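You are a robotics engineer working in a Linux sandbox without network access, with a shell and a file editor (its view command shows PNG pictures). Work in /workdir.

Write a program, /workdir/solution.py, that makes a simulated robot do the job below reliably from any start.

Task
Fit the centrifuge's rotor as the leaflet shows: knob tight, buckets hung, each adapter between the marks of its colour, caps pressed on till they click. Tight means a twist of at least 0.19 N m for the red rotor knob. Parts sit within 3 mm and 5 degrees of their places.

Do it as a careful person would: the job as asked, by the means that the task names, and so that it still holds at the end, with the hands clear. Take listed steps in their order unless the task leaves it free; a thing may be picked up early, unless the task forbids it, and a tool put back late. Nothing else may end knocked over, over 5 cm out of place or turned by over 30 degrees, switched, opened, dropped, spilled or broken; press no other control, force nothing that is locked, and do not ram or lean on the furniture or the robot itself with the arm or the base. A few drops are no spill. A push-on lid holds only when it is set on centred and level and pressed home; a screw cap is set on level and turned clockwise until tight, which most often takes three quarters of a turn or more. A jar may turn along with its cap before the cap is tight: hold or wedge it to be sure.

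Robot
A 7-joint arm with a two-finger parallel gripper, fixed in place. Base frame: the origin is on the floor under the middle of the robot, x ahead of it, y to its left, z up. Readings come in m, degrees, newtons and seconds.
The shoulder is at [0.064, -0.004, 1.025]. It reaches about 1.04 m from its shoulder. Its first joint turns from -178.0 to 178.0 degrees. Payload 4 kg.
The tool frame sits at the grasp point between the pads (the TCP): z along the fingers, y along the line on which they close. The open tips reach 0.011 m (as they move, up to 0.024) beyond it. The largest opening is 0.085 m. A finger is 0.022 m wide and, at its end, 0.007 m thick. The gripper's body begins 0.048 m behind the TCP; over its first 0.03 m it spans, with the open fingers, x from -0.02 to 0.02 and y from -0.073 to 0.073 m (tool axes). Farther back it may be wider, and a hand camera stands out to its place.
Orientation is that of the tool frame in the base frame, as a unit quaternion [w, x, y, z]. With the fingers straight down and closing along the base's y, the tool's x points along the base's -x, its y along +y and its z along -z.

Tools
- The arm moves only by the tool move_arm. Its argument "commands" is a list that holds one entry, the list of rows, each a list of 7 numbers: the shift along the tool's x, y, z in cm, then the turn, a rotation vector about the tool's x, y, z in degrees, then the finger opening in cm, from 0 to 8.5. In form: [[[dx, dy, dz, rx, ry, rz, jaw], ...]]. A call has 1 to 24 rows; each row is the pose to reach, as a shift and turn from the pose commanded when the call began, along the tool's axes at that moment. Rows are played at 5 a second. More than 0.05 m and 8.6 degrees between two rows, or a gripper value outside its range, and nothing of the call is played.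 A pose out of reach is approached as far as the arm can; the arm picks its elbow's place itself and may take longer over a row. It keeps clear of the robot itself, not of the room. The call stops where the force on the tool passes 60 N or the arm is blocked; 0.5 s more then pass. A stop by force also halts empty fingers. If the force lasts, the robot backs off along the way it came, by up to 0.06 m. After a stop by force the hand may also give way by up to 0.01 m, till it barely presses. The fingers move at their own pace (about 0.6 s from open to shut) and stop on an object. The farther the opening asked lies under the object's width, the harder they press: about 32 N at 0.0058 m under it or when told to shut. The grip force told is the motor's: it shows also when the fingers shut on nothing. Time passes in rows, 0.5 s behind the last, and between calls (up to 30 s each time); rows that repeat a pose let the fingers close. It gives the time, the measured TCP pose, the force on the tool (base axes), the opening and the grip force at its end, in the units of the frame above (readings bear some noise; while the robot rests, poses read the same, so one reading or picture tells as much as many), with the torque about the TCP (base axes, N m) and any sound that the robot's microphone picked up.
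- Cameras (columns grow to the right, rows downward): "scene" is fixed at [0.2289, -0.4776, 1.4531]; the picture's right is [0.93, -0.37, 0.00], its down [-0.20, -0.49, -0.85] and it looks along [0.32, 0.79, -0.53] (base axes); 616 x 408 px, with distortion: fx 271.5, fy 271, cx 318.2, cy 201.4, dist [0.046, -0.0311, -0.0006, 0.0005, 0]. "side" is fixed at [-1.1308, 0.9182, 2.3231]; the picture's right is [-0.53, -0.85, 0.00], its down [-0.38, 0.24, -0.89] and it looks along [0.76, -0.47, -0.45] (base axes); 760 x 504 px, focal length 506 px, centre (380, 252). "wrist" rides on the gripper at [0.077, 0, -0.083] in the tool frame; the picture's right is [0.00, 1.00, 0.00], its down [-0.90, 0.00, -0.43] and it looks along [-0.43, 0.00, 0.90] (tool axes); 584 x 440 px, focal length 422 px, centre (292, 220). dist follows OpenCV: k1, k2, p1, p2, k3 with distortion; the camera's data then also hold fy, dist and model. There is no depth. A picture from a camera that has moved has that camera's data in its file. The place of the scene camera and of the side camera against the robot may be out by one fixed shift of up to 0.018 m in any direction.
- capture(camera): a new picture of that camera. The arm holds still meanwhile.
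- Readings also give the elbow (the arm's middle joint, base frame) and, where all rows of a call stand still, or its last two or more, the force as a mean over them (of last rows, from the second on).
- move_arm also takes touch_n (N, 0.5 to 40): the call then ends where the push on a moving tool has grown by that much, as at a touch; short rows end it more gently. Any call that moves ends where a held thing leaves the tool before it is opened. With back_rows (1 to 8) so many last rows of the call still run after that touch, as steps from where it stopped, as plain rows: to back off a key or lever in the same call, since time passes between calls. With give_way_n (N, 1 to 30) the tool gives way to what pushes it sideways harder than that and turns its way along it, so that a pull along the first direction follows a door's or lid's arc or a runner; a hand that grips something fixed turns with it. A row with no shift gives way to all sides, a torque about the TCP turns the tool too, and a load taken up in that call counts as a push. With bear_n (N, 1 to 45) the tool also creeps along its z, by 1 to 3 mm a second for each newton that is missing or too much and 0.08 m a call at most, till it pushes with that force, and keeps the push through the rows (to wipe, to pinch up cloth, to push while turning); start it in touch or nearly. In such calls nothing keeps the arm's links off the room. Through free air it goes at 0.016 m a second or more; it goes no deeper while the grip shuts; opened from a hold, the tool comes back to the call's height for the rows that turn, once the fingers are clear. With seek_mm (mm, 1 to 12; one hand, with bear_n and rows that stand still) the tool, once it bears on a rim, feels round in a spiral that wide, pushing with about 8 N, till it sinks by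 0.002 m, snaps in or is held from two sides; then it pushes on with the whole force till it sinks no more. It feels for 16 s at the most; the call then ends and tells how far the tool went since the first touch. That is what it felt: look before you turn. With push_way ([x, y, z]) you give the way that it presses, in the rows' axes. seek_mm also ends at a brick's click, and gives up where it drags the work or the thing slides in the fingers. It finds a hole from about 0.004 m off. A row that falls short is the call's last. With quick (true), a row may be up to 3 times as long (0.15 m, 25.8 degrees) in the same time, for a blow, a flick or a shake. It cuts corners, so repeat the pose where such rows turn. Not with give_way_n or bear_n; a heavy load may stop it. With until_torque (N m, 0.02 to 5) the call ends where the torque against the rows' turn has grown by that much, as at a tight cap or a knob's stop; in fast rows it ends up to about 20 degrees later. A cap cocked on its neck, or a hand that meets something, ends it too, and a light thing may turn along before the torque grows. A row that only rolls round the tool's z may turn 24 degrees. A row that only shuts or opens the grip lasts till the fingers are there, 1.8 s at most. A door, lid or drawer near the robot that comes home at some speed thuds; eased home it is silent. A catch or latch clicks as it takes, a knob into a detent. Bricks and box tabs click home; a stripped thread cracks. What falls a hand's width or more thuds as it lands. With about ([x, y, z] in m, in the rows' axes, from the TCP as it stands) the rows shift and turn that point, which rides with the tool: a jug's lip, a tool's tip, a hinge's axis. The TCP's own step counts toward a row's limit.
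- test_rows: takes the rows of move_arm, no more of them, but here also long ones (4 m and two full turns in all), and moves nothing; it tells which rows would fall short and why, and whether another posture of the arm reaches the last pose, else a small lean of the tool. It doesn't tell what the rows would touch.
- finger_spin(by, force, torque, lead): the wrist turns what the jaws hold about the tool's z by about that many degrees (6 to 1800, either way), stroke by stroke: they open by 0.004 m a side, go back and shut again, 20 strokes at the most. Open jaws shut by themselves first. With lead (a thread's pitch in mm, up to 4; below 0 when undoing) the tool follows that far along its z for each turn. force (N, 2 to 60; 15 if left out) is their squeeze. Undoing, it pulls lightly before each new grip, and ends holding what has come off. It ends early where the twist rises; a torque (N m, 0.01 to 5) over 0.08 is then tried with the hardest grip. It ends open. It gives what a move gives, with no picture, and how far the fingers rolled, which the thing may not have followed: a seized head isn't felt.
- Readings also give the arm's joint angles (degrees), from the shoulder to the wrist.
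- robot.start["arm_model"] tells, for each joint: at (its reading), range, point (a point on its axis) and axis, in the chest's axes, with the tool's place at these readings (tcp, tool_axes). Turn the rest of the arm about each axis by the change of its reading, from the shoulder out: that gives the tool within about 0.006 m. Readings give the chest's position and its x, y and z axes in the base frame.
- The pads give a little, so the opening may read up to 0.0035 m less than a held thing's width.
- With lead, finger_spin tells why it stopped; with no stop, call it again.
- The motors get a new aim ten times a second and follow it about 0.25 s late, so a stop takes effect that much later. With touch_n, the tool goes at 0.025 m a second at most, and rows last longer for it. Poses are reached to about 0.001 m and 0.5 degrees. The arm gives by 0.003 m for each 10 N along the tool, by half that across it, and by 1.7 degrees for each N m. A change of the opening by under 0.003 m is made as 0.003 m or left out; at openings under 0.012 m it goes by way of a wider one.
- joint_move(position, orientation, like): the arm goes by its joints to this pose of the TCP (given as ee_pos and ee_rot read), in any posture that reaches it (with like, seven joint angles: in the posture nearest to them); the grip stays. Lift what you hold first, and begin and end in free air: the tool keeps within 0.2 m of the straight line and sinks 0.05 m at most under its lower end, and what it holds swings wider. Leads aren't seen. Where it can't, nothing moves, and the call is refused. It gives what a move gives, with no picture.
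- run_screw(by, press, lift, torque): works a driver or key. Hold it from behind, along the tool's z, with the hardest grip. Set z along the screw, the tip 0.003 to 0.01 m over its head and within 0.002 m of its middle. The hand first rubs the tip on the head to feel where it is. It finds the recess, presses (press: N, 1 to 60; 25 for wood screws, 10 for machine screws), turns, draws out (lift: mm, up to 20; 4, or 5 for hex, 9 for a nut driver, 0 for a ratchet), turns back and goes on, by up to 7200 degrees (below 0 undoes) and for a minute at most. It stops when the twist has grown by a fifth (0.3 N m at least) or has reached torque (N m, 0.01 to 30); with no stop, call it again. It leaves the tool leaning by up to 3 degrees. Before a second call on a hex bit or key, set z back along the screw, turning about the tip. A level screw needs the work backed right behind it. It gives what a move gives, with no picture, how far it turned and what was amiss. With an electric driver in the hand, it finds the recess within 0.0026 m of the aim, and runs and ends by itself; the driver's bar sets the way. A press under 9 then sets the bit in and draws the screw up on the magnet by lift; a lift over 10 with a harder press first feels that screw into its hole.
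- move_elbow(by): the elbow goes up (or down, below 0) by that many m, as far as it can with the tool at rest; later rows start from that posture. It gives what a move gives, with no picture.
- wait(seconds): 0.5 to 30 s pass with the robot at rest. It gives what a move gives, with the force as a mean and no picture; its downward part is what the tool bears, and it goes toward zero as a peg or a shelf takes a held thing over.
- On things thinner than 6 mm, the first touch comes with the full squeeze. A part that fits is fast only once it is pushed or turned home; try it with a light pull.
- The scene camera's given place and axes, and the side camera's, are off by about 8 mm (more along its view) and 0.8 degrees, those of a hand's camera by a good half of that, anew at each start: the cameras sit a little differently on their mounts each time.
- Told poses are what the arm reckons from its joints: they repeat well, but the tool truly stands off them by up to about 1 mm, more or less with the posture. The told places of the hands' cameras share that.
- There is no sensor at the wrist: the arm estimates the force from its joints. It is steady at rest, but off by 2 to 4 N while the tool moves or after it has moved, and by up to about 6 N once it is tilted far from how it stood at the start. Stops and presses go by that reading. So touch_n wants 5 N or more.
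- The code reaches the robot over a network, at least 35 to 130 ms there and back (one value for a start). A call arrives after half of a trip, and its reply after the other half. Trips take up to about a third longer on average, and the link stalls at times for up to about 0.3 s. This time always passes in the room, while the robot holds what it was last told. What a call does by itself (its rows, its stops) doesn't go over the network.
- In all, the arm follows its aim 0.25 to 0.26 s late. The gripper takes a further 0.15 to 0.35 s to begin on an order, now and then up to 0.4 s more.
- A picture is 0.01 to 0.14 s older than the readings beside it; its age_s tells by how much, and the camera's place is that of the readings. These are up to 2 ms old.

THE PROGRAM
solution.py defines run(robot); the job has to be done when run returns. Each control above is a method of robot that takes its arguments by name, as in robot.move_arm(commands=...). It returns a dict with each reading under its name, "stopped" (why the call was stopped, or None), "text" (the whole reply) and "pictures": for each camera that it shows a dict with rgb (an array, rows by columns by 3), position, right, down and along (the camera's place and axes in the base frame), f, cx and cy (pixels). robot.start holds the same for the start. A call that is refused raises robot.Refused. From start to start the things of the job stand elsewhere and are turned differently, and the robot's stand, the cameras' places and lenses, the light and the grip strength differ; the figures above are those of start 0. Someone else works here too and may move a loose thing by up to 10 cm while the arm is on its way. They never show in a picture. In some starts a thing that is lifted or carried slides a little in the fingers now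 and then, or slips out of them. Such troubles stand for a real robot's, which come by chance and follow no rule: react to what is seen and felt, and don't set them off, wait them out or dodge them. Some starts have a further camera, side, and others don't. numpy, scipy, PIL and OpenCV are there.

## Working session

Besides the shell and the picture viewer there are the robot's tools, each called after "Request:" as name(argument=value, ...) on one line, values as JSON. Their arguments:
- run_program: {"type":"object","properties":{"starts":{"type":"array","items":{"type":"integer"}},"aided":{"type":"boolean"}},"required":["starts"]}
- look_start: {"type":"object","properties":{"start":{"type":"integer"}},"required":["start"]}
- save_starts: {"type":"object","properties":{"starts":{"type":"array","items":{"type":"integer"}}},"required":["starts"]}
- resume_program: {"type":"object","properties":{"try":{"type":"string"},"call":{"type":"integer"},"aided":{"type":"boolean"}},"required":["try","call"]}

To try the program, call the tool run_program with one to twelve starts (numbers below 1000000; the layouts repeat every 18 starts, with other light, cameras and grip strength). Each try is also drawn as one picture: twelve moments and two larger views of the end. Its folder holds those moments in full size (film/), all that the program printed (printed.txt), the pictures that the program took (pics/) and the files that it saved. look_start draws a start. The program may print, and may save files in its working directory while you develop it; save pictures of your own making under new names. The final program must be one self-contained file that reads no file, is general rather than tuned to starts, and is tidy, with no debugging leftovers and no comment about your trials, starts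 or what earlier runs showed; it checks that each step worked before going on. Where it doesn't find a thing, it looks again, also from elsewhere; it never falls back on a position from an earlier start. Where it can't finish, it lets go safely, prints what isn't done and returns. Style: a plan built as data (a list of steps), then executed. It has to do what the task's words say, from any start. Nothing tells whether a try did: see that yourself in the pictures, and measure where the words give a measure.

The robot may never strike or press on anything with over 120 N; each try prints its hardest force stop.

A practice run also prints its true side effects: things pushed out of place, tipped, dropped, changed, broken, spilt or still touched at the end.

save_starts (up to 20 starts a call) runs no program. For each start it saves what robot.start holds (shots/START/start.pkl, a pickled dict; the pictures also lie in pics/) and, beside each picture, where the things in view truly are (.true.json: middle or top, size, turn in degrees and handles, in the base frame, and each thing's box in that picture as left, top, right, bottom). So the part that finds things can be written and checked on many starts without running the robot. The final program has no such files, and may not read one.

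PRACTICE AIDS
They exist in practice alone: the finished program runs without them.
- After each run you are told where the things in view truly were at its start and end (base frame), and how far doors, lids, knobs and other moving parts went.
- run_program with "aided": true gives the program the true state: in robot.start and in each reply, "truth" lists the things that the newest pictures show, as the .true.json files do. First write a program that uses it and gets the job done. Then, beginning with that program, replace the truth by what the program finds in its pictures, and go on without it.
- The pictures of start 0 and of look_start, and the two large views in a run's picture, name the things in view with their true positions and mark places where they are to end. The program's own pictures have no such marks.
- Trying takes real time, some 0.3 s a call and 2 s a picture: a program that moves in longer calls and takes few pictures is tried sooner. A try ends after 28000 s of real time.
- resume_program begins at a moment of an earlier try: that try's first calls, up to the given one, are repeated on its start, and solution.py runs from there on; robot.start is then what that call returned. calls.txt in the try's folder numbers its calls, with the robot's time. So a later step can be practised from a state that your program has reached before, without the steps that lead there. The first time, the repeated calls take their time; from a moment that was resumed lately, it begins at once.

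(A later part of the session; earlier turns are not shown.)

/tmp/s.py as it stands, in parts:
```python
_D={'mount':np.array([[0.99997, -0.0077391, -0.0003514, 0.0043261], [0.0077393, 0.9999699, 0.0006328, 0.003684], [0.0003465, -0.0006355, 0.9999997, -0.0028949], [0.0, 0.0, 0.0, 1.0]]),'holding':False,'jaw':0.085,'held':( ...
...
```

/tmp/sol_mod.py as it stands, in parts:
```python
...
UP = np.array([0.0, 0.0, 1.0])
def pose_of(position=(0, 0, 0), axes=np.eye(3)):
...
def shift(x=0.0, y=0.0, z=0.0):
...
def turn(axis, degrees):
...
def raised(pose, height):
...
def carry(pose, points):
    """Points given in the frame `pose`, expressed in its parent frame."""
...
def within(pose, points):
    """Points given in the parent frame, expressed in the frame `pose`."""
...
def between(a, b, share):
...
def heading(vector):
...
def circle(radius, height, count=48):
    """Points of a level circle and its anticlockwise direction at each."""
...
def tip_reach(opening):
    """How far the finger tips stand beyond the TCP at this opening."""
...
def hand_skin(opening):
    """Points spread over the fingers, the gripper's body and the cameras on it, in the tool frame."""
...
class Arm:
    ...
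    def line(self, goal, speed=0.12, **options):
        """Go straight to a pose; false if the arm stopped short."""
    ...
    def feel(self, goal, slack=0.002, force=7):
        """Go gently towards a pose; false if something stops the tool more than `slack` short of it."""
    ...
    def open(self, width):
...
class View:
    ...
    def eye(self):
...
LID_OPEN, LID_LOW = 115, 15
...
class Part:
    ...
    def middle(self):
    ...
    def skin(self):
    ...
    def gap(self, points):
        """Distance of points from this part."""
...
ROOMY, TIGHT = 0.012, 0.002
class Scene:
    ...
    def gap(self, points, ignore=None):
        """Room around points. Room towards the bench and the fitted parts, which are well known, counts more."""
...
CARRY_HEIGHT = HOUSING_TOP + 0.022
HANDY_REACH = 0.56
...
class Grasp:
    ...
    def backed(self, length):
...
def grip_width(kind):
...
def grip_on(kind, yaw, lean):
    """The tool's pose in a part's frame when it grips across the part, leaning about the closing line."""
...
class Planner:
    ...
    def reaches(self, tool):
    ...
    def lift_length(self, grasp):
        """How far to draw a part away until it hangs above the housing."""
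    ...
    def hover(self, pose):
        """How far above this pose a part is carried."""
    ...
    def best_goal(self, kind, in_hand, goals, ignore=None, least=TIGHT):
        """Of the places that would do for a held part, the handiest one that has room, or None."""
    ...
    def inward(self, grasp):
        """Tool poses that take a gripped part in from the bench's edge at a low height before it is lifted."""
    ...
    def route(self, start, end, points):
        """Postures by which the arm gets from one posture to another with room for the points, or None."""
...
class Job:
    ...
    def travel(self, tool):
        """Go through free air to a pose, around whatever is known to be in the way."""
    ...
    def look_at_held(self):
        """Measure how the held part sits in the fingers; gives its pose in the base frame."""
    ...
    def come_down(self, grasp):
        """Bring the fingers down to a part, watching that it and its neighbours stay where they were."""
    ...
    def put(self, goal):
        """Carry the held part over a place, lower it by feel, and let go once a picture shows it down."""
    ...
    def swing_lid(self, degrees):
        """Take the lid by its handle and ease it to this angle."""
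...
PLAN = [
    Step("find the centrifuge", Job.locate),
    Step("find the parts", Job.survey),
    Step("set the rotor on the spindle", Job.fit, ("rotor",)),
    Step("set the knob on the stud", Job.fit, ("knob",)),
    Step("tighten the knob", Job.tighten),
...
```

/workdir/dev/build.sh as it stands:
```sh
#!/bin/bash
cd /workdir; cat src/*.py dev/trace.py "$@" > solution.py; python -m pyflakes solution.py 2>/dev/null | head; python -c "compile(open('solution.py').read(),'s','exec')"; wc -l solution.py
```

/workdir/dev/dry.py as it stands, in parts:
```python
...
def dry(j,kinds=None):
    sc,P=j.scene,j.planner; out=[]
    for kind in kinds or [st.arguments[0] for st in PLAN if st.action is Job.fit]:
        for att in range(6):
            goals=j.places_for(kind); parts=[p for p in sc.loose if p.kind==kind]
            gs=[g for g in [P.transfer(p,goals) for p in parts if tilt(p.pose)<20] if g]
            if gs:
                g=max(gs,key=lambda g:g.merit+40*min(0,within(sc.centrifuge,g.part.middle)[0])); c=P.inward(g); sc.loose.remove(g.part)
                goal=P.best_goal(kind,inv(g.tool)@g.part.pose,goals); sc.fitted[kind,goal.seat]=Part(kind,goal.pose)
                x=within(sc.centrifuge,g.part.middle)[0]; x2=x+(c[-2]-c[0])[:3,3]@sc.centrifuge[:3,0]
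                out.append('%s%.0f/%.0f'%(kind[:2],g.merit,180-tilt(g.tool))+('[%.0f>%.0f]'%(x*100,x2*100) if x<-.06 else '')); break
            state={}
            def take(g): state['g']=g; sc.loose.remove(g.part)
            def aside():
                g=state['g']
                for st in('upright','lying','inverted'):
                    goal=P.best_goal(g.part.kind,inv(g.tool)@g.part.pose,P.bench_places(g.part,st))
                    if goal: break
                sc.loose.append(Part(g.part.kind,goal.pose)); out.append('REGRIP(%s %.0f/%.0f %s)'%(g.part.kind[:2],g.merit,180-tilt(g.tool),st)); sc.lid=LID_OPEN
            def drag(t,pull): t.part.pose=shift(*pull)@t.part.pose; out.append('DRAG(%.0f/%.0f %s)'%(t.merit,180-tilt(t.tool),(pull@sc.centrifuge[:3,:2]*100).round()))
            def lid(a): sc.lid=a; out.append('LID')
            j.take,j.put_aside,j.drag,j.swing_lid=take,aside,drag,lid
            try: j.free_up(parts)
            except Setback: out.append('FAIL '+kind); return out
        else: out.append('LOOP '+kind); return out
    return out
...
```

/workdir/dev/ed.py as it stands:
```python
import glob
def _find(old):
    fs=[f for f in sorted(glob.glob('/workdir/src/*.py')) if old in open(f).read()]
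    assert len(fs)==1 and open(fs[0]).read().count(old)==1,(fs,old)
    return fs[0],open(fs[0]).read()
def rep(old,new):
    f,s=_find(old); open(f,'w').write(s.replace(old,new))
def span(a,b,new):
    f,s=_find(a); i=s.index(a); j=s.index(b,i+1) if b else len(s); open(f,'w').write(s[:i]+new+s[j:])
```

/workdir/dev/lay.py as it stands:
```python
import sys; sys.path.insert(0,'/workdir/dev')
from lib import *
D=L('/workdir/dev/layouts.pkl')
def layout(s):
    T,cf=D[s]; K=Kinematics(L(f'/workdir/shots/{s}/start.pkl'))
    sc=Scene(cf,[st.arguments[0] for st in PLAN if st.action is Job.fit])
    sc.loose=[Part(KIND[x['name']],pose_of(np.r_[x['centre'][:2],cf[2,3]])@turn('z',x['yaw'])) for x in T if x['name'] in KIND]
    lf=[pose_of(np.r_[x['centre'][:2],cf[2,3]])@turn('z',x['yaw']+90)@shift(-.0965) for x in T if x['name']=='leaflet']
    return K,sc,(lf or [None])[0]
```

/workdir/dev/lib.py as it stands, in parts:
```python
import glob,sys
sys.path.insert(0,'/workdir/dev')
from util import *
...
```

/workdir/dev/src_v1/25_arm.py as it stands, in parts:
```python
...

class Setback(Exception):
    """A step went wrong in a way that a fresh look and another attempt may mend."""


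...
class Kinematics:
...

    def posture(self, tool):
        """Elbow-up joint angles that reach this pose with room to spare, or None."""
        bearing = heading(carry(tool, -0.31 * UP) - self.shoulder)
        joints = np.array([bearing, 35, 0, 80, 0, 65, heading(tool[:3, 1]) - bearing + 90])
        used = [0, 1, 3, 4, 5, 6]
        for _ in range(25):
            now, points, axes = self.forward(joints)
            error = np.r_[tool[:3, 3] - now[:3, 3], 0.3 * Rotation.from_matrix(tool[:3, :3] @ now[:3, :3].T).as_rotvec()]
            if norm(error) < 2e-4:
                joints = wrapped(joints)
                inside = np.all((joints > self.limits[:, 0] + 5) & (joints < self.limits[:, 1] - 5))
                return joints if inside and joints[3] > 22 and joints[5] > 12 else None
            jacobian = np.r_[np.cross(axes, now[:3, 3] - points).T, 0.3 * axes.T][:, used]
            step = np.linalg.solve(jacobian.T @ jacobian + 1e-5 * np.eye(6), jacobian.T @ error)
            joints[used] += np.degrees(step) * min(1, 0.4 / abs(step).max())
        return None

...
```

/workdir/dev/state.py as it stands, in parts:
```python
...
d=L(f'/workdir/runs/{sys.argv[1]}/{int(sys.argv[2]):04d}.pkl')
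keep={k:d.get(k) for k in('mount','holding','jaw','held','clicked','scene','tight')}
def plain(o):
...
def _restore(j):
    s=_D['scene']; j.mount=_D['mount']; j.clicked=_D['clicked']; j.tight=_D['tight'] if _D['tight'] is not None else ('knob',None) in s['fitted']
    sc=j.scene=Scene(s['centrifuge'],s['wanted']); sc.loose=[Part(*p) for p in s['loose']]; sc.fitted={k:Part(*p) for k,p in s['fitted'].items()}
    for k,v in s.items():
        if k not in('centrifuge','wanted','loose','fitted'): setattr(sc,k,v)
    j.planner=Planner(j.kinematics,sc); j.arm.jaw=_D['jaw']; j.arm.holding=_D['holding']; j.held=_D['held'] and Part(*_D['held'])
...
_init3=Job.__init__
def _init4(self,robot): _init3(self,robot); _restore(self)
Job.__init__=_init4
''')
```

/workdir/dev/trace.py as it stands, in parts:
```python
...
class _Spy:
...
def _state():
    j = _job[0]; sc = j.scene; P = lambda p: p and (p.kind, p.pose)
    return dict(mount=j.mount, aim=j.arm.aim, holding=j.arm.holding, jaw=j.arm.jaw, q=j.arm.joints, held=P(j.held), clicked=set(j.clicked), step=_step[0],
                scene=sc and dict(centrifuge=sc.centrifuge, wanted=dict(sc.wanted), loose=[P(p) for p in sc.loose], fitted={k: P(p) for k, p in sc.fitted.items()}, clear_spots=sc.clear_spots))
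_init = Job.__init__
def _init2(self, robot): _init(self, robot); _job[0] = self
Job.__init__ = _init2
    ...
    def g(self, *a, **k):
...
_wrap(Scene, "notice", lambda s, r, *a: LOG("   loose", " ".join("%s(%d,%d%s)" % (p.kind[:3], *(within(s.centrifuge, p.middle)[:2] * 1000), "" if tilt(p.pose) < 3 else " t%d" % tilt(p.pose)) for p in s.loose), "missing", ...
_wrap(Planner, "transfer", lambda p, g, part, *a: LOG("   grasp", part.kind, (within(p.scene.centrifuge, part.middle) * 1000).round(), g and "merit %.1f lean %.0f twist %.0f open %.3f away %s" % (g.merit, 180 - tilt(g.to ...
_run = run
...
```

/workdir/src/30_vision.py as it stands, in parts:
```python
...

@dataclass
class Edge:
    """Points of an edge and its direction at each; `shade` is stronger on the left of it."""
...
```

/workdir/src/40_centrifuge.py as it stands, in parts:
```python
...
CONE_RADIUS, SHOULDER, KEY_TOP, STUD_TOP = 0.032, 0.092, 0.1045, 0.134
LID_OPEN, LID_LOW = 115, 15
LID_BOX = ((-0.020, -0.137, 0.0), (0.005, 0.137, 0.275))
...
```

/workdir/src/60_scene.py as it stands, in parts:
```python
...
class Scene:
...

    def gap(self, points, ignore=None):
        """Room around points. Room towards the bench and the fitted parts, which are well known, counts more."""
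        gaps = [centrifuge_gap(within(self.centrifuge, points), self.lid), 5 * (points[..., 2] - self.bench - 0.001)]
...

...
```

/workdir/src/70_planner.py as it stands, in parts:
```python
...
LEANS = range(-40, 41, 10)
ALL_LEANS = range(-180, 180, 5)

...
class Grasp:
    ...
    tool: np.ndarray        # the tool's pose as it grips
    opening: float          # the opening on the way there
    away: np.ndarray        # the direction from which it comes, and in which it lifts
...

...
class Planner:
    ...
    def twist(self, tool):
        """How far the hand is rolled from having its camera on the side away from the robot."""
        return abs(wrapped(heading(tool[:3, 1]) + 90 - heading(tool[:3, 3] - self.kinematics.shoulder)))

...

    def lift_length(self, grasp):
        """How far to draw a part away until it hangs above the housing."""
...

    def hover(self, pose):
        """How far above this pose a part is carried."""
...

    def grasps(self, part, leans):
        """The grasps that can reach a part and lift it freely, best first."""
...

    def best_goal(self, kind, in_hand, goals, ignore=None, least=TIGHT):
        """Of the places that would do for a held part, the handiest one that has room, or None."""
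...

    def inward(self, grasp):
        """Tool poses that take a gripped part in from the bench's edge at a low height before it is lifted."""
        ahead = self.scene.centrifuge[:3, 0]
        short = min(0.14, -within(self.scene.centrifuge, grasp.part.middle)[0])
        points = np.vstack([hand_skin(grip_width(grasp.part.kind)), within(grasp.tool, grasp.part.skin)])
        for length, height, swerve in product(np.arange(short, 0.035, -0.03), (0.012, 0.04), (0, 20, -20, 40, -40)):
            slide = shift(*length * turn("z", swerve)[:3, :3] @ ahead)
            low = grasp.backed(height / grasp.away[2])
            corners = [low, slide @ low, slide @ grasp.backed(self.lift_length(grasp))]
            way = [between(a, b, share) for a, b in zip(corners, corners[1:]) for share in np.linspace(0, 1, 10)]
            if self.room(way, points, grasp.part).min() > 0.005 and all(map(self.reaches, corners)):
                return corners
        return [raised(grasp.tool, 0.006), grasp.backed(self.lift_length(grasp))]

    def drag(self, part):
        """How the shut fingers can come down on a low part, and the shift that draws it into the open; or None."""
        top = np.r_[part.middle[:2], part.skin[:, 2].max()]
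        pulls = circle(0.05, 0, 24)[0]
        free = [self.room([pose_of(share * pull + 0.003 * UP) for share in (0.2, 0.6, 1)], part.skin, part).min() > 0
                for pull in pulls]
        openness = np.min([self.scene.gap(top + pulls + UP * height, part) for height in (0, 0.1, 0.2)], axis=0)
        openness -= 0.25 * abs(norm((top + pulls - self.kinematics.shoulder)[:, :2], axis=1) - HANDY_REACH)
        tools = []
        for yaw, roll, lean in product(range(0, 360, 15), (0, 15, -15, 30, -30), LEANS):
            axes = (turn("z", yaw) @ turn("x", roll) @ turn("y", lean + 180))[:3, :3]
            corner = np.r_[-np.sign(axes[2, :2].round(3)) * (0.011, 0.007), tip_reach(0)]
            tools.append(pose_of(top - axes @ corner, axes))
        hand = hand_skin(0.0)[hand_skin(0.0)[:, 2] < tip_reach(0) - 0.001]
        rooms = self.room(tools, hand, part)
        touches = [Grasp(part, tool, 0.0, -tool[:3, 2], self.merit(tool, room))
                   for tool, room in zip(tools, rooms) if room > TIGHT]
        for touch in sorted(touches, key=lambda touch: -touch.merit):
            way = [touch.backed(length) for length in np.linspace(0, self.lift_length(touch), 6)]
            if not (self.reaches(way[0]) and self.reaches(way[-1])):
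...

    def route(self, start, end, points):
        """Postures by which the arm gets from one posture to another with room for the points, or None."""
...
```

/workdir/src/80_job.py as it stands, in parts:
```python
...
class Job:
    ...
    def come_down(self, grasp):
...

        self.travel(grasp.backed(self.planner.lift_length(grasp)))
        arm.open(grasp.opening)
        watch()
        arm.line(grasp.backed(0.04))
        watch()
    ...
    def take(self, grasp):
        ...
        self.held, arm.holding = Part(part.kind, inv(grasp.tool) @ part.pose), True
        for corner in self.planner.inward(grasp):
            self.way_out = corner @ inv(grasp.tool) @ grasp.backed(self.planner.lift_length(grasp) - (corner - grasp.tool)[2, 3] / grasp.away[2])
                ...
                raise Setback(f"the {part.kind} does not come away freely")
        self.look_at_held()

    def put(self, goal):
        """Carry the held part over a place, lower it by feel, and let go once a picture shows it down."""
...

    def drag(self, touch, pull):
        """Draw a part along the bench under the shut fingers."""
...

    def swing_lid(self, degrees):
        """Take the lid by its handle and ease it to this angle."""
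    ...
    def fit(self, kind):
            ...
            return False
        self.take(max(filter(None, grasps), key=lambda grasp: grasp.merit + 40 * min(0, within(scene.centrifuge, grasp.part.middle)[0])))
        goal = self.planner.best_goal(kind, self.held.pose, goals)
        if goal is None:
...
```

View /workdir/v/a.png

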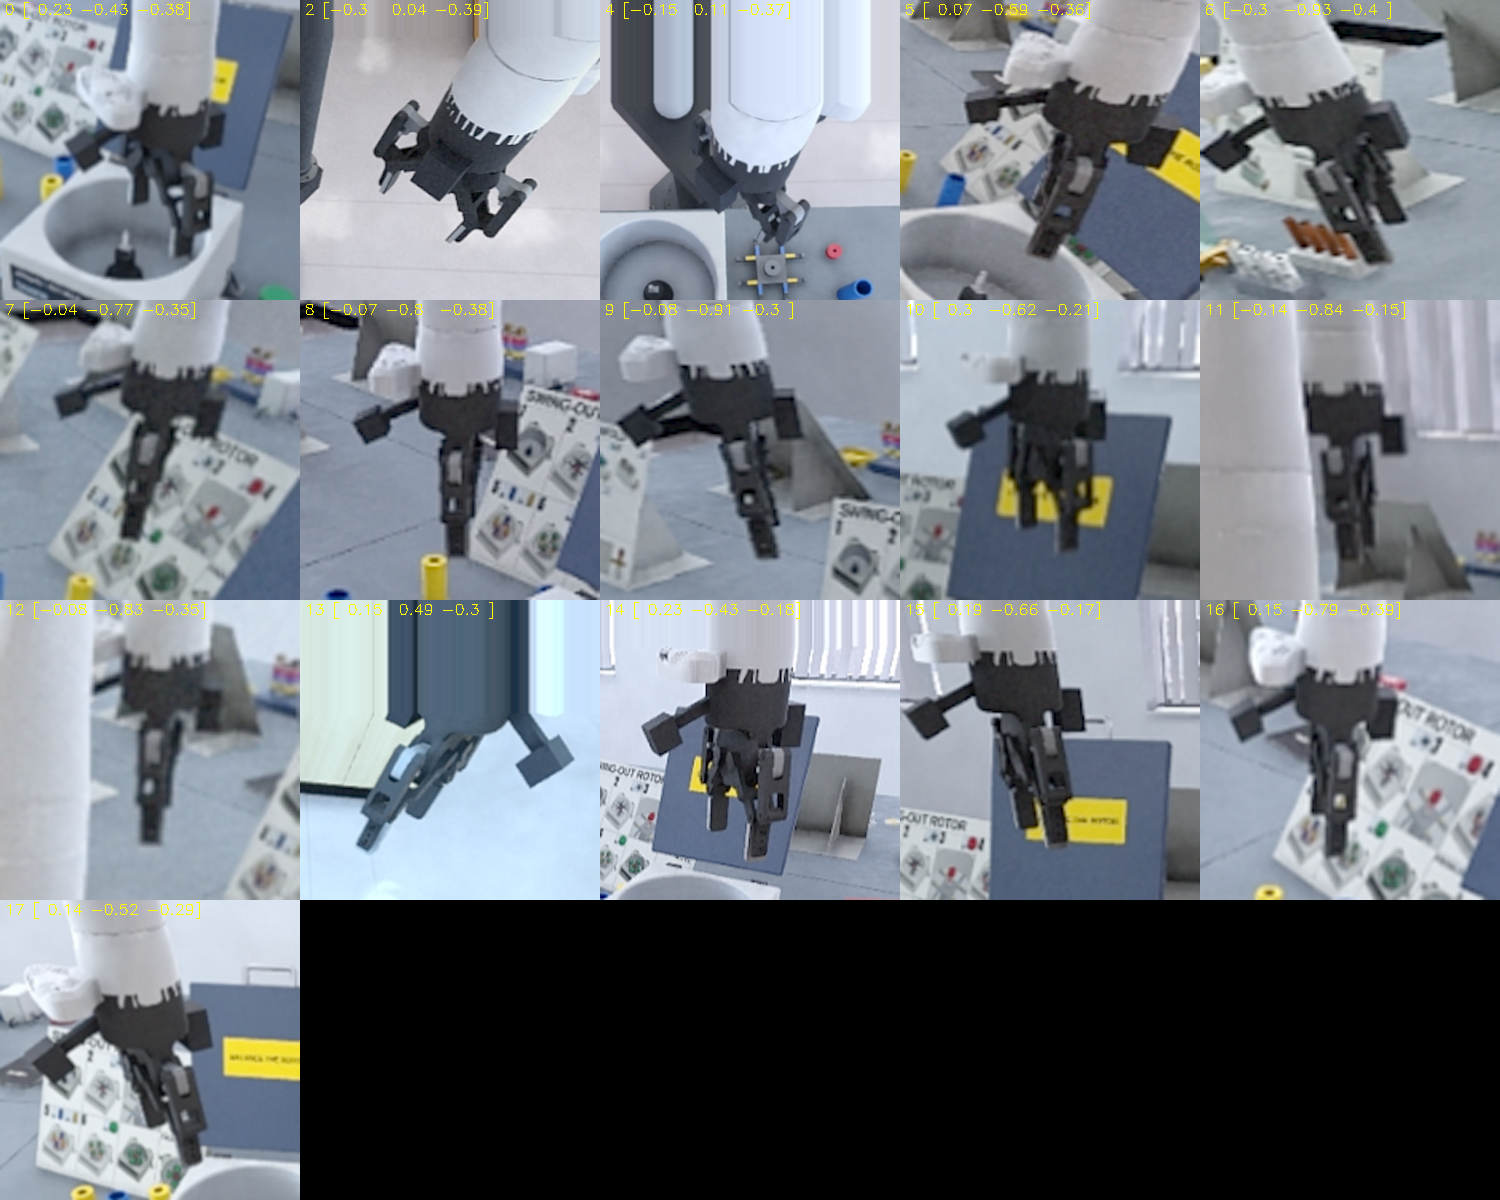

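```bash
cd /workdir && cat > /tmp/e.py <<'E'
import sys; sys.path.insert(0,'/workdir/dev')
from ed import *
rep("joints[3] > 22 and","joints[3] > 14 and")
rep('''class Setback(Exception):''','''WRIST = -0.31 * UP          # in the tool frame
EASY_STRETCH, FULL_STRETCH = 0.715, 0.735


class Setback(Exception):''')
rep("bearing = heading(carry(tool, -0.31 * UP) - self.shoulder)","bearing = self.bearing(carry(tool, WRIST))")
rep('''    def posture(self, tool):''','''    def bearing(self, point):
        return heading(point - self.shoulder)

    def stretch(self, tool):
        return norm(carry(tool, WRIST) - self.points[1])

    def eased(self, tool):
        """The pose, leaning towards the robot as much as it takes to be within easy reach."""
        pivot = pose_of(tool[:3, 3]) @ turn("z", self.bearing(tool[:3, 3]))
        leaning = (pivot @ turn("y", -lean) @ inv(pivot) @ tool for lean in range(0, 30, 2))
        return next((pose for pose in leaning if self.stretch(pose) < EASY_STRETCH), tool)

    def posture(self, tool):''')
rep("LID_OPEN, LID_LOW = 115, 15","LID_OPEN, LID_LOW = 115, 10")
rep("ALL_LEANS = range(-180, 180, 5)","ALL_LEANS = (-2, 2, *range(-180, 180, 5))")
span("    opening: float          # the opening","@dataclass\nclass Goal",'''    top: np.ndarray         # the pose from which it comes, and to which it lifts
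    opening: float          # the opening on the way down
    merit: float

    def lifted(self, height):
        return between(self.tool, self.top, height / (self.top - self.tool)[2, 3])

    def way(self):
        return [between(self.tool, self.top, share) for share in np.linspace(0, 1, 13)]


''')
rep("heading(tool[:3, 3] - self.kinematics.shoulder)))","self.kinematics.bearing(tool[:3, 3])))")
span("    def lift_length(","    def hover(","")
span("    def grasps(self","    def best_goal(",'''    def approaches(self, part, tools, openings):
        """Those of the tool poses at a part to which the hand can come from above the housing, best first."""
        tools = [tool for tool in tools if self.kinematics.stretch(tool) < FULL_STRETCH]
        choices = [(self.merit(tool, room) - 4 * rank, tool, opening)
                   for rank, opening in enumerate(openings) if tools
                   for tool, room in zip(tools, self.room(tools, hand_skin(opening), part)) if room > TIGHT]
        rise = max(0.04, self.scene.bench + CARRY_HEIGHT - part.skin[:, 2].min())
        for merit, tool, opening in sorted(choices, key=lambda choice: -choice[0]):
            for away in (UP, tool[:3, 2] / tool[2, 2]) if self.reaches(tool) else ():
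                grasp = Grasp(part, tool, self.kinematics.eased(shift(*rise * away) @ tool), opening, merit)
                way = grasp.way()
                rooms = self.room(way, hand_skin(opening), part)
                if rooms.min() > min(rooms[0], ROOMY) - 0.001 and self.reaches(way[6]) and self.reaches(way[-1]):
                    yield grasp

    def grasps(self, part, leans):
        """The grasps that can reach a part and lift it freely, best first."""
        tools = [part.pose @ grip_on(part.kind, yaw, lean) for yaw in range(0, 360, 10) for lean in leans]
        openings = [grip_width(part.kind) + spare for spare in (0.016, 0.008)]
        for grasp in self.approaches(part, filter(can_grip, tools), openings):
            if (part.gap(carry(grasp.tool, hand_skin(grasp.opening))).min() > 0.001
                    and self.room(grasp.way()[2:], within(grasp.tool, part.skin), part).min() > -0.001):
                yield grasp

''')
span("    def inward(","    def route(",'''    def inward(self, grasp):
        """The height and the shift by which a gripped part comes in from the bench's edge before it is lifted."""
        ahead = self.scene.centrifuge[:3, 0]
        short = min(0.14, -within(self.scene.centrifuge, grasp.part.middle)[0])
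        points = np.vstack([hand_skin(grip_width(grasp.part.kind)), within(grasp.tool, grasp.part.skin)])
        for length, height, swerve in product(np.arange(short, 0.035, -0.03), (0.012, 0.04), (0, 20, -20, 40, -40)):
            slide = shift(*length * turn("z", swerve)[:3, :3] @ ahead)
            corners = [grasp.lifted(height), slide @ grasp.lifted(height), slide @ grasp.top]
            way = [between(a, b, share) for a, b in zip(corners, corners[1:]) for share in np.linspace(0, 1, 10)]
            if self.room(way, points, grasp.part).min() > 0.005 and all(map(self.reaches, corners)):
                return height, slide
        return 0.006, np.eye(4)

    def drag(self, part):
        """How the shut fingers can come down on a low part, and the shift that draws it into the open; or None."""
        top, pulls = np.r_[part.middle[:2], part.skin[:, 2].max()], circle(0.05, 0, 24)[0]
        openness = np.min([self.scene.gap(top + pulls + UP * height, part) for height in (0, 0.1, 0.2)], axis=0)
        openness -= 0.25 * abs(norm((top + pulls - self.kinematics.shoulder)[:, :2], axis=1) - HANDY_REACH)
        slides = [shift(*pull) for pull in pulls[np.argsort(-openness)]
                  if self.room([shift(*share * pull + 0.003 * UP) for share in (0.2, 0.6, 1)], part.skin, part).min() > 0]
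        tools, hand = [], hand_skin(0.0)
        for side, lean, yaw in product(range(0, 360, 15), (0, 15, 30, 40, 50), range(0, 360, 15)):
            axes = (turn("z", side) @ turn("y", 180 + lean) @ turn("z", yaw))[:3, :3]
            corner = np.r_[-np.sign(axes[2, :2].round(3)) * (0.011, 0.007), tip_reach(0)]
            tools.append(pose_of(top - axes @ corner, axes))
        for touch in islice(self.approaches(part, tools, [0.0]), 40):
            for slide in slides[:4]:
                drawn = [between(touch.tool, slide @ touch.tool, 0.5)] + [slide @ tool for tool in touch.way()]
                if self.room(drawn, hand, part).min() > 2 * TIGHT and all(map(self.reaches, drawn[1::6])):
                    return touch, slide
        return None

''')
rep("self.travel(grasp.backed(self.planner.lift_length(grasp)))","self.travel(grasp.top)")
rep("arm.line(grasp.backed(0.04))","arm.line(grasp.lifted(0.04))")
span("        for corner in self.planner.inward(grasp):","        self.look_at_held()\n\n    def put(",'''        height, slide = self.planner.inward(grasp)
        for corner in (grasp.lifted(height), slide @ grasp.lifted(height), slide @ grasp.top):
            if not arm.line(corner):
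                raise Setback(f"the {part.kind} does not come away freely")
''')
E
python /tmp/e.py; grep -n "way_out\|shoulder" src/*.py
```

```text
src/25_arm.py:24:        self.shoulder = self.points[0] * [1, 1, 0]
src/25_arm.py:37:        return heading(point - self.shoulder)
src/70_planner.py:168:        openness -= 0.25 * abs(norm((top + pulls - self.kinematics.shoulder)[:, :2], axis=1) - HANDY_REACH)
src/80_job.py:25:        self.way_out = None         # where the tool can go back to in a straight line
src/80_job.py:37:        joints, self.way_out = self.kinematics.posture(tool), None
src/80_job.py:51:        self.way_out = tool
src/80_job.py:72:                self.travel(looking_at(self.kinematics.shoulder + 0.5 * turn("z", bearing)[:3, 0], bearing, 1.32))
src/80_job.py:121:        scene, kind, bearing = self.scene, part.kind, heading(part.middle - self.kinematics.shoulder)
src/80_job.py:248:        self.way_out = None
src/80_job.py:265:        tool = pose_of(spot) @ turn("z", heading(spot - self.kinematics.shoulder)) @ turn("x", 180)
src/80_job.py:277:        self.way_out, self.in_doubt = shift(*pull) @ self.way_out, True
src/80_job.py:300:        self.way_out = arm.aim @ shift(z=-0.06)
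src/80_job.py:301:        arm.line(self.way_out)
src/80_job.py:421:        outward = turn("z", heading(top - self.kinematics.shoulder))[:3, 0]
src/80_job.py:428:        arm.line(self.way_out)
src/80_job.py:442:        if self.way_out is not None and distance(self.arm.aim, self.way_out) > 0.001:
src/80_job.py:443:            self.arm.line(self.way_out)
```

```bash
cd /workdir && cat > /tmp/e.py <<'E'
import sys; sys.path.insert(0,'/workdir/dev')
from ed import *
rep("heading(part.middle - self.kinematics.shoulder)","self.kinematics.bearing(part.middle)")
rep("heading(spot - self.kinematics.shoulder)","self.kinematics.bearing(spot)")
rep("heading(top - self.kinematics.shoulder)","self.kinematics.bearing(top)")
span("    def drag(self, touch, pull):","    def swing_lid(",'''    def drag(self, touch, slide):
        """Draw a part along the bench under the shut fingers."""
        arm = self.arm
        self.come_down(touch)
        arm.feel(raised(touch.tool, -0.006))
        pressing = raised(arm.aim, -0.002)
        arm.line(pressing, 0.02)
        self.way_out, self.in_doubt = slide @ touch.top, True
        arm.line(slide @ pressing, 0.03)
        arm.line(raised(arm.aim, 0.01), 0.03)
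        touch.part.pose = slide @ touch.part.pose

''')
rep('''        self.take(max(filter(None, grasps), key=lambda grasp: grasp.merit + 40 * min(0, within(scene.centrifuge, grasp.part.middle)[0])))
''','''        self.take(max(filter(None, grasps), key=lambda grasp: grasp.merit - 40 * scene.edgewards(grasp.part)))
''')
rep("short = min(0.14, -within(self.scene.centrifuge, grasp.part.middle)[0])","short = min(0.14, self.scene.edgewards(grasp.part))")
rep('''    def gap(self, points, ignore=None):
        """Room around''','''    def edgewards(self, part):
        """How much nearer than the spindle a part is to the bench's front edge."""
        return max(0.0, -within(self.centrifuge, part.middle)[0])

    def gap(self, points, ignore=None):
        """Room around''')
E
python /tmp/e.py
python - <<'E'
s=open('/workdir/dev/dry.py').read()
s=s.replace("x2=x+(c[-2]-c[0])[:3,3]@sc.centrifuge[:3,0]","x2=x+c[1][:3,3]@sc.centrifuge[:3,0]")
s=s.replace("def drag(t,pull): t.part.pose=shift(*pull)@t.part.pose;","def drag(t,pull): t.part.pose=pull@t.part.pose; pull=pull[:3,3];")
open('/workdir/dev/dry.py','w').write(s)
s=open('/workdir/dev/trace.py').read()
s=s.replace("def _init2(self, robot): _init(self, robot)","def _init2(self, robot, kinds): _init(self, robot, kinds)")
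s=s.replace("clear_spots=sc.clear_spots)","clear_spots=sc.clear_spots, lid=sc.lid, leaflet=sc.leaflet, phantoms=list(sc.phantoms))")
s=s.replace("P = lambda p: p and (p.kind, p.pose)","P = lambda p: p and (p.kind, p.pose, bool(p.sure))")
s=s.replace("g.away.round(2)","(g.top - g.tool)[:3, 3].round(2)")
open('/workdir/dev/trace.py','w').write(s)
s=open('/workdir/dev/state.py').read()
s=s.replace("; j.tight=_D['tight'] if _D['tight'] is not None else ('knob',None) in s['fitted']","")
s=s.replace("def _init4(self,robot): _init3(self,robot)","def _init4(self,robot,kinds): _init3(self,robot,kinds)")
s=s.replace("'scene','tight')","'scene','step')")
s=s.replace("Job.__init__=_init4\n","Job.__init__=_init4\nPLAN[:]=PLAN[[st.title for st in PLAN].index(_D['step']):]\n")
open('/workdir/dev/state.py','w').write(s)
E
export OMP_NUM_THREADS=1; (python dev/dry.py 5 12 17 1 & python dev/dry.py 11 14 7 10; wait)
```

```text
5 xxxxxx ro12/0[-8>0] kn12/0[-12>-3] bu12/0 bu12/0 bu12/0[-15>-1] bu12/0[-15>-1] bl12/0 bl12/0 ye12/0 LID REGRIP(ye 12/0 upright) ye12/0 ca12/0 ca12/0 ca11/10 ca12/0[-10>0] 31
11 xxxxxx ro12/0[-9>-9] kn12/0[-14>-1] bu12/0 bu12/0[-11>0] bu9/20 bu10/10[-14>-1] bl12/0 bl12/0 ye12/0 LID REGRIP(ye 3/2 upright) ye12/0 ca12/0 ca11/10 ca12/0[-14>-1] ca5/20 32
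12 xxxxxx ro12/0[-8>-3] kn12/0[-13>-1] bu12/0 bu11/0 bu12/0[-12>-1] bu12/0[-15>-1] bl12/0 bl12/0 ye12/0 ye12/0 ca11/0 ca11/10 ca12/0[-15>-4] DRAG(6/50 [-0. -5.]) ca8/30 28
14 xxxxxx ro12/0[-10>-5] kn12/0 bu12/0 bu12/0 bu12/0[-12>-0] bu12/0[-14>-0] bl12/0 bl12/0 ye12/0 ye10/10 ca12/0 ca11/10 ca12/0[-12>-1] DRAG(6/50 [5. 1.]) DRAG(6/50 [4. 3.]) LID REGRIP(ca 10/15 upright) ca12/0 49
17 xxxxxx ro12/0[-9>-3] kn12/0[-12>-1] bu12/0 bu12/0 bu12/0[-11>-0] bu12/0[-12>-0] bl12/0 bl12/0 ye12/0 ye11/0 ca12/0 ca11/10 ca12/0[-11>-3] DRAG(-0/50 [5. 1.]) DRAG(-3/50 [4. 2.]) LID REGRIP(ca 10/15 upright) ca12/0 48
7 xxxxxx ro12/0[-6>0] kn12/0[-14>-3] bu12/0 bu12/0 bu12/0[-12>0] bu12/0[-14>-0] bl12/0 bl12/0 ye12/0 ye12/0 ca12/0 ca11/10 ca12/0[-11>0] DRAG(7/40 [-3. -4.]) ca11/10 44
1 xxxxxx ro12/0[-7>-0] kn12/0[-11>-3] bu12/0 bu12/0 bu12/0[-11>0] bu12/0[-11>0] bl12/0 bl12/0 ye12/0 ye12/0 ca12/0 ca12/0 ca12/0[-8>0] ca7/30 25
10 xxxxxx ro12/0[-9>-9] kn12/0[-10>-2] bu12/0 bu11/0 bu12/0[-10>-0] bu12/0[-12>-0] bl12/0 bl12/0 ye12/0 ye12/0 ca12/0 ca11/10 ca12/0[-8>-0] ca4/40 27
```

```bash
cd /workdir && cat > /tmp/e.py <<'E'
import sys; sys.path.insert(0,'/workdir/dev')
from ed import *
rep("openness = np.min([self.scene.gap(top + pulls + UP * height, part) for height in (0, 0.1, 0.2)], axis=0)","openness = self.room([shift(*pull) for pull in pulls], np.linspace(top, top + 0.4 * UP, 20), part)")
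E
python /tmp/e.py; export OMP_NUM_THREADS=1; (python dev/dry.py 12 17 0 2 3 4 & python dev/dry.py 14 7 6 8 9 13 15 16; wait)
```

```text
12 xxxxxx ro12/0[-8>-3] kn12/0[-13>-1] bu12/0 bu11/0 bu12/0[-12>-1] bu12/0[-15>-1] bl12/0 bl12/0 ye12/0 ye12/0 ca11/0 ca11/10 ca12/0[-15>-4] DRAG(6/50 [-0. -5.]) ca8/30 29
14 xxxxxx ro12/0[-10>-5] kn12/0 bu12/0 bu12/0 bu12/0[-12>-0] bu12/0[-14>-0] bl12/0 bl12/0 ye12/0 ye10/10 ca12/0 ca11/10 ca12/0[-12>-1] FAIL cap 39
17 xxxxxx ro12/0[-9>-3] kn12/0[-12>-1] bu12/0 bu12/0 bu12/0[-11>-0] bu12/0[-12>-0] bl12/0 bl12/0 ye12/0 ye11/0 ca12/0 ca11/10 ca12/0[-11>-3] FAIL cap 35
7 xxxxxx ro12/0[-6>0] kn12/0[-14>-3] bu12/0 bu12/0 bu12/0[-12>0] bu12/0[-14>-0] bl12/0 bl12/0 ye12/0 ye12/0 ca12/0 ca11/10 ca12/0[-11>0] DRAG(7/40 [-3. -4.]) ca11/10 42
0 xxxxxx ro12/0[-8>0] kn12/0[-10>0] bu12/0 bu10/10 bu12/0[-11>0] bu12/0[-13>0] bl12/0 bl12/0 ye12/0 ye12/0 ca12/0 ca12/0 ca11/10 ca12/0[-12>-3] 24
6 xxxxxx ro12/0[-6>-6] kn12/0[-13>-3] bu12/0 bu10/10 bu12/0[-14>0] bu12/0[-14>0] bl12/0 bl12/0 ye12/0 ye11/0 ca12/0 ca11/10 ca12/0[-10>-2] ca6/20 21
2 xxxxxx ro12/0[-6>-6] kn12/0[-16>-3] bu11/0 bu12/0 bu12/0[-12>0] bu12/0[-14>-1] bl12/0 bl12/0 ye12/0 ye12/0 ca12/0 ca12/0 ca12/0 ca12/0[-13>-1] 23
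8 xxxxxx ro12/0 kn12/0[-16>-5] bu12/0 bu11/0 bu12/0[-10>-0] bu11/0[-11>0] bl12/0 bl11/10 ye12/0 ye11/10 ca12/0 ca12/0 ca9/20 ca12/0[-12>-0] 26
3 xxxxxx ro12/0[-6>-6] kn12/0[-16>-5] bu12/0 bu12/0 bu12/0[-10>-0] bu12/0[-12>-0] bl12/0 bl12/0 ye12/0 ye12/0 ca12/0 ca12/0 ca11/10 ca12/0[-15>-1] 26
9 xxxxxx ro12/0[-8>0] kn12/0[-9>-1] bu12/0 bu11/0 bu12/0[-12>0] bu11/0[-13>0] bl12/0 bl12/0 ye12/0 ye12/0 ca12/0 ca12/0 ca10/10 ca12/0[-13>0] 28
4 xxxxxx ro12/0 kn12/0[-10>-2] bu12/0 bu12/0 bu12/0[-10>0] bu11/0[-11>0] bl12/0 bl12/0 ye12/0 ye12/0 ca12/0 ca12/0 ca12/0 ca12/0[-15>-1] 29
13 xxxxxx ro12/0 kn12/0[-16>-6] bu12/0 bu10/10 bu12/0[-15>-1] bu11/0[-13>-0] bl12/0 bl12/0[-6>-0] ye12/0 ye12/0 ca12/0 ca12/0 ca11/10 ca12/0[-14>-0] 27
15 xxxxxx ro12/0 kn12/0[-12>-3] bu12/0 bu12/0 bu12/0[-10>0] bu12/0[-15>-1] bl12/0 bl12/0 ye11/0 ye11/10 ca12/0 ca12/0 ca9/10 ca12/0[-11>0] 24
16 xxxxxx ro12/0[-8>-0] kn12/0[-9>-1] bu12/0 bu12/0[-6>-0] bu12/0[-11>-1] bu12/0[-15>-1] bl12/0 bl12/0 ye12/0 ye12/0 ca10/20 ca10/20 ca12/0[-12>-3] ca4/20 23
```

```bash
cd /workdir && cat > /tmp/e.py <<'E'
import sys; sys.path.insert(0,'/workdir/dev')
from ed import *
rep('''        for touch in islice(self.approaches(part, tools, [0.0]), 40):
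            for slide in slides[:4]:
''','''        for slide in slides[:6]:
            near = [tool for tool in tools if self.kinematics.stretch(slide @ tool) < EASY_STRETCH]
            for touch in islice(self.approaches(part, near, [0.0]), 20):
''')
rep("(0, 15, 30, 40, 50)","(0, 15, 30, 40, 50, 60)")
E
python /tmp/e.py; export OMP_NUM_THREADS=1; (python dev/dry.py 12 17  & python dev/dry.py 14 7 ; wait)
```

```text
12 xxxxxx ro12/0[-8>-3] kn12/0[-13>-1] bu12/0 bu11/0 bu12/0[-12>-1] bu12/0[-15>-1] bl12/0 bl12/0 ye12/0 ye12/0 ca11/0 ca11/10 ca12/0[-15>-4] DRAG(6/50 [-0. -5.]) ca8/30 29
14 xxxxxx ro12/0[-10>-5] kn12/0 bu12/0 bu12/0 bu12/0[-12>-0] bu12/0[-14>-0] bl12/0 bl12/0 ye12/0 ye10/10 ca12/0 ca11/10 ca12/0[-12>-1] DRAG(1/40 [-3. -4.]) DRAG(7/40 [ 1. -5.]) ca11/10 57
17 xxxxxx ro12/0[-9>-3] kn12/0[-12>-1] bu12/0 bu12/0 bu12/0[-11>-0] bu12/0[-12>-0] bl12/0 bl12/0 ye12/0 ye11/0 ca12/0 ca11/10 ca12/0[-11>-3] FAIL cap 48
7 xxxxxx ro12/0[-6>0] kn12/0[-14>-3] bu12/0 bu12/0 bu12/0[-12>0] bu12/0[-14>-0] bl12/0 bl12/0 ye12/0 ye12/0 ca12/0 ca11/10 ca12/0[-11>0] DRAG(7/40 [-3. -4.]) ca11/10 40
```

```bash
cd /workdir && cat > /tmp/e.py <<'E'
import sys; sys.path.insert(0,'/workdir/dev')
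from ed import *
span("    def drag(self, part):","    def route(",'''    def drag(self, part):
        """How the shut fingers can come down on a low part, and the motion that draws it into the open; or None."""
        top, tools = np.r_[part.middle[:2], part.skin[:, 2].max()], []
        for side, lean, yaw in product(range(0, 360, 10), (0, 15, 30, 40, 50), range(0, 360, 15)):
            axes = (turn("z", side) @ turn("y", 180 + lean) @ turn("z", yaw))[:3, :3]
            corner = np.r_[-np.sign(axes[2, :2].round(3)) * (0.011, 0.007), tip_reach(0)]
            tools.append(pose_of(top - axes @ corner, axes))
        touches, pulls = list(islice(self.approaches(part, tools, [0.0]), 30)), circle(0.05, 0, 24)[0]
        openness = self.room([shift(*pull) for pull in pulls], np.linspace(top, top + 0.4 * UP, 20), part)
        openness -= 0.25 * abs(norm((top + pulls - self.kinematics.shoulder)[:, :2], axis=1) - HANDY_REACH)
        pulls = [pull for pull in pulls[np.argsort(-openness)]
                 if self.room([shift(*share * pull + 0.003 * UP) for share in (0.3, 0.6, 1)], part.skin, part).min() > 0]
        for pull, touch, swivel in product(pulls[:6], touches, (0, 12, -12)):
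            slide = shift(*top + pull) @ turn("z", swivel) @ shift(*-top)
            drawn = [between(touch.tool, slide @ touch.tool, 0.5)] + [slide @ tool for tool in touch.way()]
            if (self.kinematics.stretch(drawn[1]) < EASY_STRETCH and all(map(self.reaches, drawn[1::6]))
                    and self.room(drawn, hand_skin(0.0), part).min() > 2 * TIGHT):
                return touch, slide
        return None

''')
E
python /tmp/e.py; export OMP_NUM_THREADS=1; (python dev/dry.py 17 12  & python dev/dry.py 14 7 ; wait)
```

```text
17 xxxxxx ro12/0[-9>-3] kn12/0[-12>-1] bu12/0 bu12/0 bu12/0[-11>-0] bu12/0[-12>-0] bl12/0 bl12/0 ye12/0 ye11/0 ca12/0 ca11/10 ca12/0[-11>-3] DRAG(6/50 [8. 9.]) ca-1/20 35
14 xxxxxx ro12/0[-10>-5] kn12/0 bu12/0 bu12/0 bu12/0[-12>-0] bu12/0[-14>-0] bl12/0 bl12/0 ye12/0 ye10/10 ca12/0 ca11/10 ca12/0[-12>-1] DRAG(6/50 [7. 9.]) ca2/30 38
12 xxxxxx ro12/0[-8>-3] kn12/0[-13>-1] bu12/0 bu11/0 bu12/0[-12>-1] bu12/0[-15>-1] bl12/0 bl12/0 ye12/0 ye12/0 ca11/0 ca11/10 ca12/0[-15>-4] DRAG(7/40 [ 9. 10.]) ca8/30 30
7 xxxxxx ro12/0[-6>0] kn12/0[-14>-3] bu12/0 bu12/0 bu12/0[-12>0] bu12/0[-14>-0] bl12/0 bl12/0 ye12/0 ye12/0 ca12/0 ca11/10 ca12/0[-11>0] DRAG(7/40 [-3. -4.]) ca11/10 50
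```

```bash
cd /workdir && dev/build.sh
```

```text
1718 solution.py
```

Request:
run_program(starts=[11,17], aided=true)

```text
start 11: the program ran to its end; ended at 1062 s after 535 calls; force stops 0; side effects: none; picture: runs/018_start11/film.png
truly, at the start (base frame, m): rotor middle [0.203, 0.458, 0.755], turned -35.0 degrees; rotor bucket middle [0.476, 0.175, 0.778], turned -57.0 degrees; rotor bucket middle [0.562, 0.138, 0.778], turned -47.0 degrees; blue tube adapter middle [0.264, 0.577, 0.783], turned -3.0 degrees; rotor bucket middle [0.531, 0.249, 0.778], turned -20.0 degrees; yellow tube adapter middle [0.171, 0.678, 0.783], turned -39.0 degrees; rotor bucket middle [0.632, 0.226, 0.778], turned -43.0 degrees; blue tube adapter middle [0.119, 0.639, 0.783], turned -15.0 degrees; red rotor knob middle [0.06, 0.515, 0.75], turned 82.0 degrees; green bucket cap middle [0.701, 0.413, 0.753], turned -33.0 degrees; green bucket cap middle [0.747, 0.317, 0.753], turned -113.0 degrees; green bucket cap middle [0.663, 0.018, 0.753], turned -48.0 degrees; green bucket cap middle [0.714, 0.183, 0.753], turned -24.0 degrees
truly, at the end (base frame, m): rotor middle [0.437, 0.388, 0.847], turned -37.0 degrees; rotor bucket middle [0.475, 0.436, 0.828], turned -128.0 degrees; rotor bucket middle [0.487, 0.35, 0.828], turned -36.0 degrees; rotor bucket middle [0.4, 0.337, 0.828], turned 53.0 degrees; rotor bucket middle [0.389, 0.426, 0.828], turned -37.0 degrees; red rotor knob middle [0.437, 0.388, 0.872], turned 28.0 degrees; green bucket cap middle [0.389, 0.426, 0.873], turned 52.0 degrees; green bucket cap middle [0.487, 0.35, 0.873], turned -113.0 degrees; green bucket cap middle [0.4, 0.337, 0.873], turned -8.0 degrees; green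 bucket cap middle [0.475, 0.436, 0.873], turned -139.0 degrees; swing-out centrifuge lid middle [0.555, 0.533, 1.038], turned to 115.0 degrees (shut 0.0, open 115.0)
truly, parts that move: swing-out centrifuge lid turns from 0 (shut) to 115 (open) degrees: 115 at the start, 10.6 to 115 on the way, 115 at the end
The knob resists with about 0.57 N m.
hang bucket 3: there is no free way to a pose
set cap 3 on: things have moved around the cap
The rotor is fitted.
calls 535 cpu 121

start 17: the program ran to its end; ended at 1003 s after 477 calls; force stops 0; side effects: none; picture: runs/018_start17/film.png
truly, at the start (base frame, m): rotor middle [0.293, 0.304, 0.755], turned -20.0 degrees; rotor bucket middle [0.574, 0.001, 0.778], turned -29.0 degrees; yellow tube adapter middle [0.438, 0.431, 0.783], turned 169.0 degrees; rotor bucket middle [0.645, -0.076, 0.778], turned -38.0 degrees; blue tube adapter middle [0.371, 0.459, 0.783], turned -36.0 degrees; rotor bucket middle [0.646, 0.067, 0.778], turned -46.0 degrees; yellow tube adapter middle [0.323, 0.508, 0.783], turned -44.0 degrees; rotor bucket middle [0.691, 0.009, 0.778], turned -35.0 degrees; blue tube adapter middle [0.231, 0.499, 0.783], turned -144.0 degrees; red rotor knob middle [0.153, 0.389, 0.75], turned 85.0 degrees; green bucket cap middle [0.741, 0.245, 0.753], turned -10.0 degrees; green bucket cap middle [0.777, 0.078, 0.753], turned -131.0 degrees; green bucket cap middle [0.741, -0.163, 0.753], turned -39.0 degrees; green bucket cap middle [0.793, -0.048, 0.753], turned 153.0 degrees; swing-out centrifuge lid middle [0.645, 0.344, 1.038], turned to 115.0 degrees (shut 0.0, open 115.0)
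truly, at the end (base frame, m): rotor middle [0.516, 0.208, 0.847], turned -42.0 degrees; rotor bucket middle [0.474, 0.163, 0.828], turned 48.0 degrees; rotor bucket middle [0.471, 0.25, 0.828], turned -43.0 degrees; rotor bucket middle [0.558, 0.253, 0.828], turned -132.0 degrees; rotor bucket middle [0.561, 0.166, 0.828], turned -42.0 degrees; red rotor knob middle [0.516, 0.209, 0.872], turned 31.0 degrees; green bucket cap middle [0.474, 0.162, 0.873], turned 148.0 degrees; green bucket cap middle [0.558, 0.253, 0.873], turned 109.0 degrees; green bucket cap middle [0.471, 0.25, 0.873], turned -19.0 degrees; green bucket cap middle [0.561, 0.166, 0.873], turned 171.0 degrees; swing-out centrifuge lid middle [0.645, 0.344, 1.038], turned to 115.0 degrees (shut 0.0, open 115.0)
truly, parts that move: swing-out centrifuge lid turns from 0 (shut) to 115 (open) degrees: 115 at the start, 115 to 115 on the way, 115 at the end
The knob resists with about 0.50 N m.
put yellow adapter 1 between the yellow marks: the part slipped out of the fingers
The rotor is fitted.
calls 477 cpu 126
```

```bash
cd /workdir && for r in 018_start11 018_start17; do echo == $r; awk '/^[0-9]+ /{n=$1} /leaflet|PRINT|examine|STEP|twist |press /{print n, $0}' runs/$r/log.txt | grep -v grasp | cut -c1-170; done
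```

```text
== 018_start11
 STEP find the centrifuge
16 STEP find the parts
18    leaflet 12.9
24 STEP set the rotor on the spindle
49 STEP set the knob on the stud
74 STEP tighten the knob
83 83 finger_spin {'by': 360, 'force': 20, 'torque': 0.3, 'lead': 1.25} t 322.7 [0.4371, 0.3871, 0.8896] F [-1.2, 0.0, 1.2] M 0.03 w 0.0472 q [56, 40, 18, 80, -13, 62, -1
101    twist 0.03 [0.34, 0.25, 0.26, 0.54, 0.53, 0.44, 0.41, 0.43, 0.19, 0.19, 0.2, 0.14, 0.17, 0.02, 0.02, 0.0] -0.16 0.5683333333333334
107 PRINT The knob resists with about 0.57 N m.
107 STEP hang bucket 1
132 STEP hang bucket 2
157 STEP hang bucket 3
169 PRINT hang bucket 3: there is no free way to a pose
181 STEP hang bucket 3
206 STEP hang bucket 4
231 STEP put blue adapter 1 between the blue marks
256 STEP put blue adapter 2 between the blue marks
281 STEP put yellow adapter 1 between the yellow marks
306 STEP put yellow adapter 2 between the yellow marks
348 STEP put yellow adapter 2 between the yellow marks
374 STEP set cap 1 on
400 STEP set cap 2 on
427 STEP set cap 3 on
433 PRINT set cap 3 on: things have moved around the cap
439 439 capture ['look_around', 'examine', 'look_from']
443 443 capture ['look_around', 'examine', 'look_from']
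443    examine cap [(np.float64(0.97), 100), (np.float64(0.74), 68), (np.float64(0.2), -61), (np.float64(0.2), -60)]
443 STEP set cap 3 on
475 STEP set cap 4 on
500 STEP press cap 1 till it clicks
508    press 0 0.013 [-1.2 -0.9 17.3] [ 0.8 -0.2  2.  -0.2  0.6  0. ]
510 STEP press cap 2 till it clicks
518    press 1 0.015 [-1.2 -0.1 18.3] [ 0.4 -0.8  1.7  0.5  0.2 -0.2]
520 STEP press cap 3 till it clicks
528    press 2 0.015 [-2.9 -2.6 20. ] [ 0.4 -0.8  2.1 -0.1  0.7  0.2]
530 STEP press cap 4 till it clicks
530 STEP check that every part sits in its place
535 PRINT The rotor is fitted.
== 018_start17
 STEP find the centrifuge
16 STEP find the parts
18    leaflet 11.603445
24 STEP set the rotor on the spindle
49 STEP set the knob on the stud
74 STEP tighten the knob
83 83 finger_spin {'by': 360, 'force': 20, 'torque': 0.3, 'lead': 1.25} t 327.0 [0.5155, 0.2077, 0.8902] F [2.0, 4.1, -1.4] M 0.08 w 0.0473 q [38, 35, 23, 90, -17, 58, -8
89    twist 0.08 [0.43, 0.46, 0.62, 0.63] 0.05 0.5049999999999999
95 PRINT The knob resists with about 0.50 N m.
95 STEP hang bucket 1
121 STEP hang bucket 2
147 STEP hang bucket 3
172 STEP hang bucket 4
197 STEP put blue adapter 1 between the blue marks
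222 STEP put blue adapter 2 between the blue marks
247 STEP put yellow adapter 1 between the yellow marks
258 PRINT put yellow adapter 1 between the yellow marks: the part slipped out of the fingers
264 264 capture ['look_around', 'examine', 'look_from']
266 266 capture ['look_around', 'examine', 'look_from']
266    examine yellow adapter [(np.float64(0.98), 122), (np.float64(0.72), 38), (np.float64(0.2), -71), (np.float64(0.19), -71)]
266 STEP put yellow adapter 1 between the yellow marks
291 STEP put yellow adapter 2 between the yellow marks
316 STEP set cap 1 on
342 STEP set cap 2 on
367 STEP set cap 3 on
392 STEP set cap 4 on
407 STEP set cap 4 on
434 STEP press cap 1 till it clicks
441    press 0 0.011 [-1.6 -0.3 12.1] [ 0.3 -0.4  2.9  0.   0.3  0.2]
443 STEP press cap 2 till it clicks
450    press 1 0.013 [-2.7 -0.1 20.9] [ 0.4 -0.7  2.7  0.2  0.4  0. ]
452 STEP press cap 3 till it clicks
459    press 2 0.013 [-0.4  0.3 17.2] [ 0.1 -0.7  3.   0.1  0.4  0. ]
461 STEP press cap 4 till it clicks
470    press 3 0.017 [-5.  -2.6 19.8] [-0.  -1.1  2.8  0.6  0.3  0. ]
472 STEP check that every part sits in its place
477 PRINT The rotor is fitted.
```

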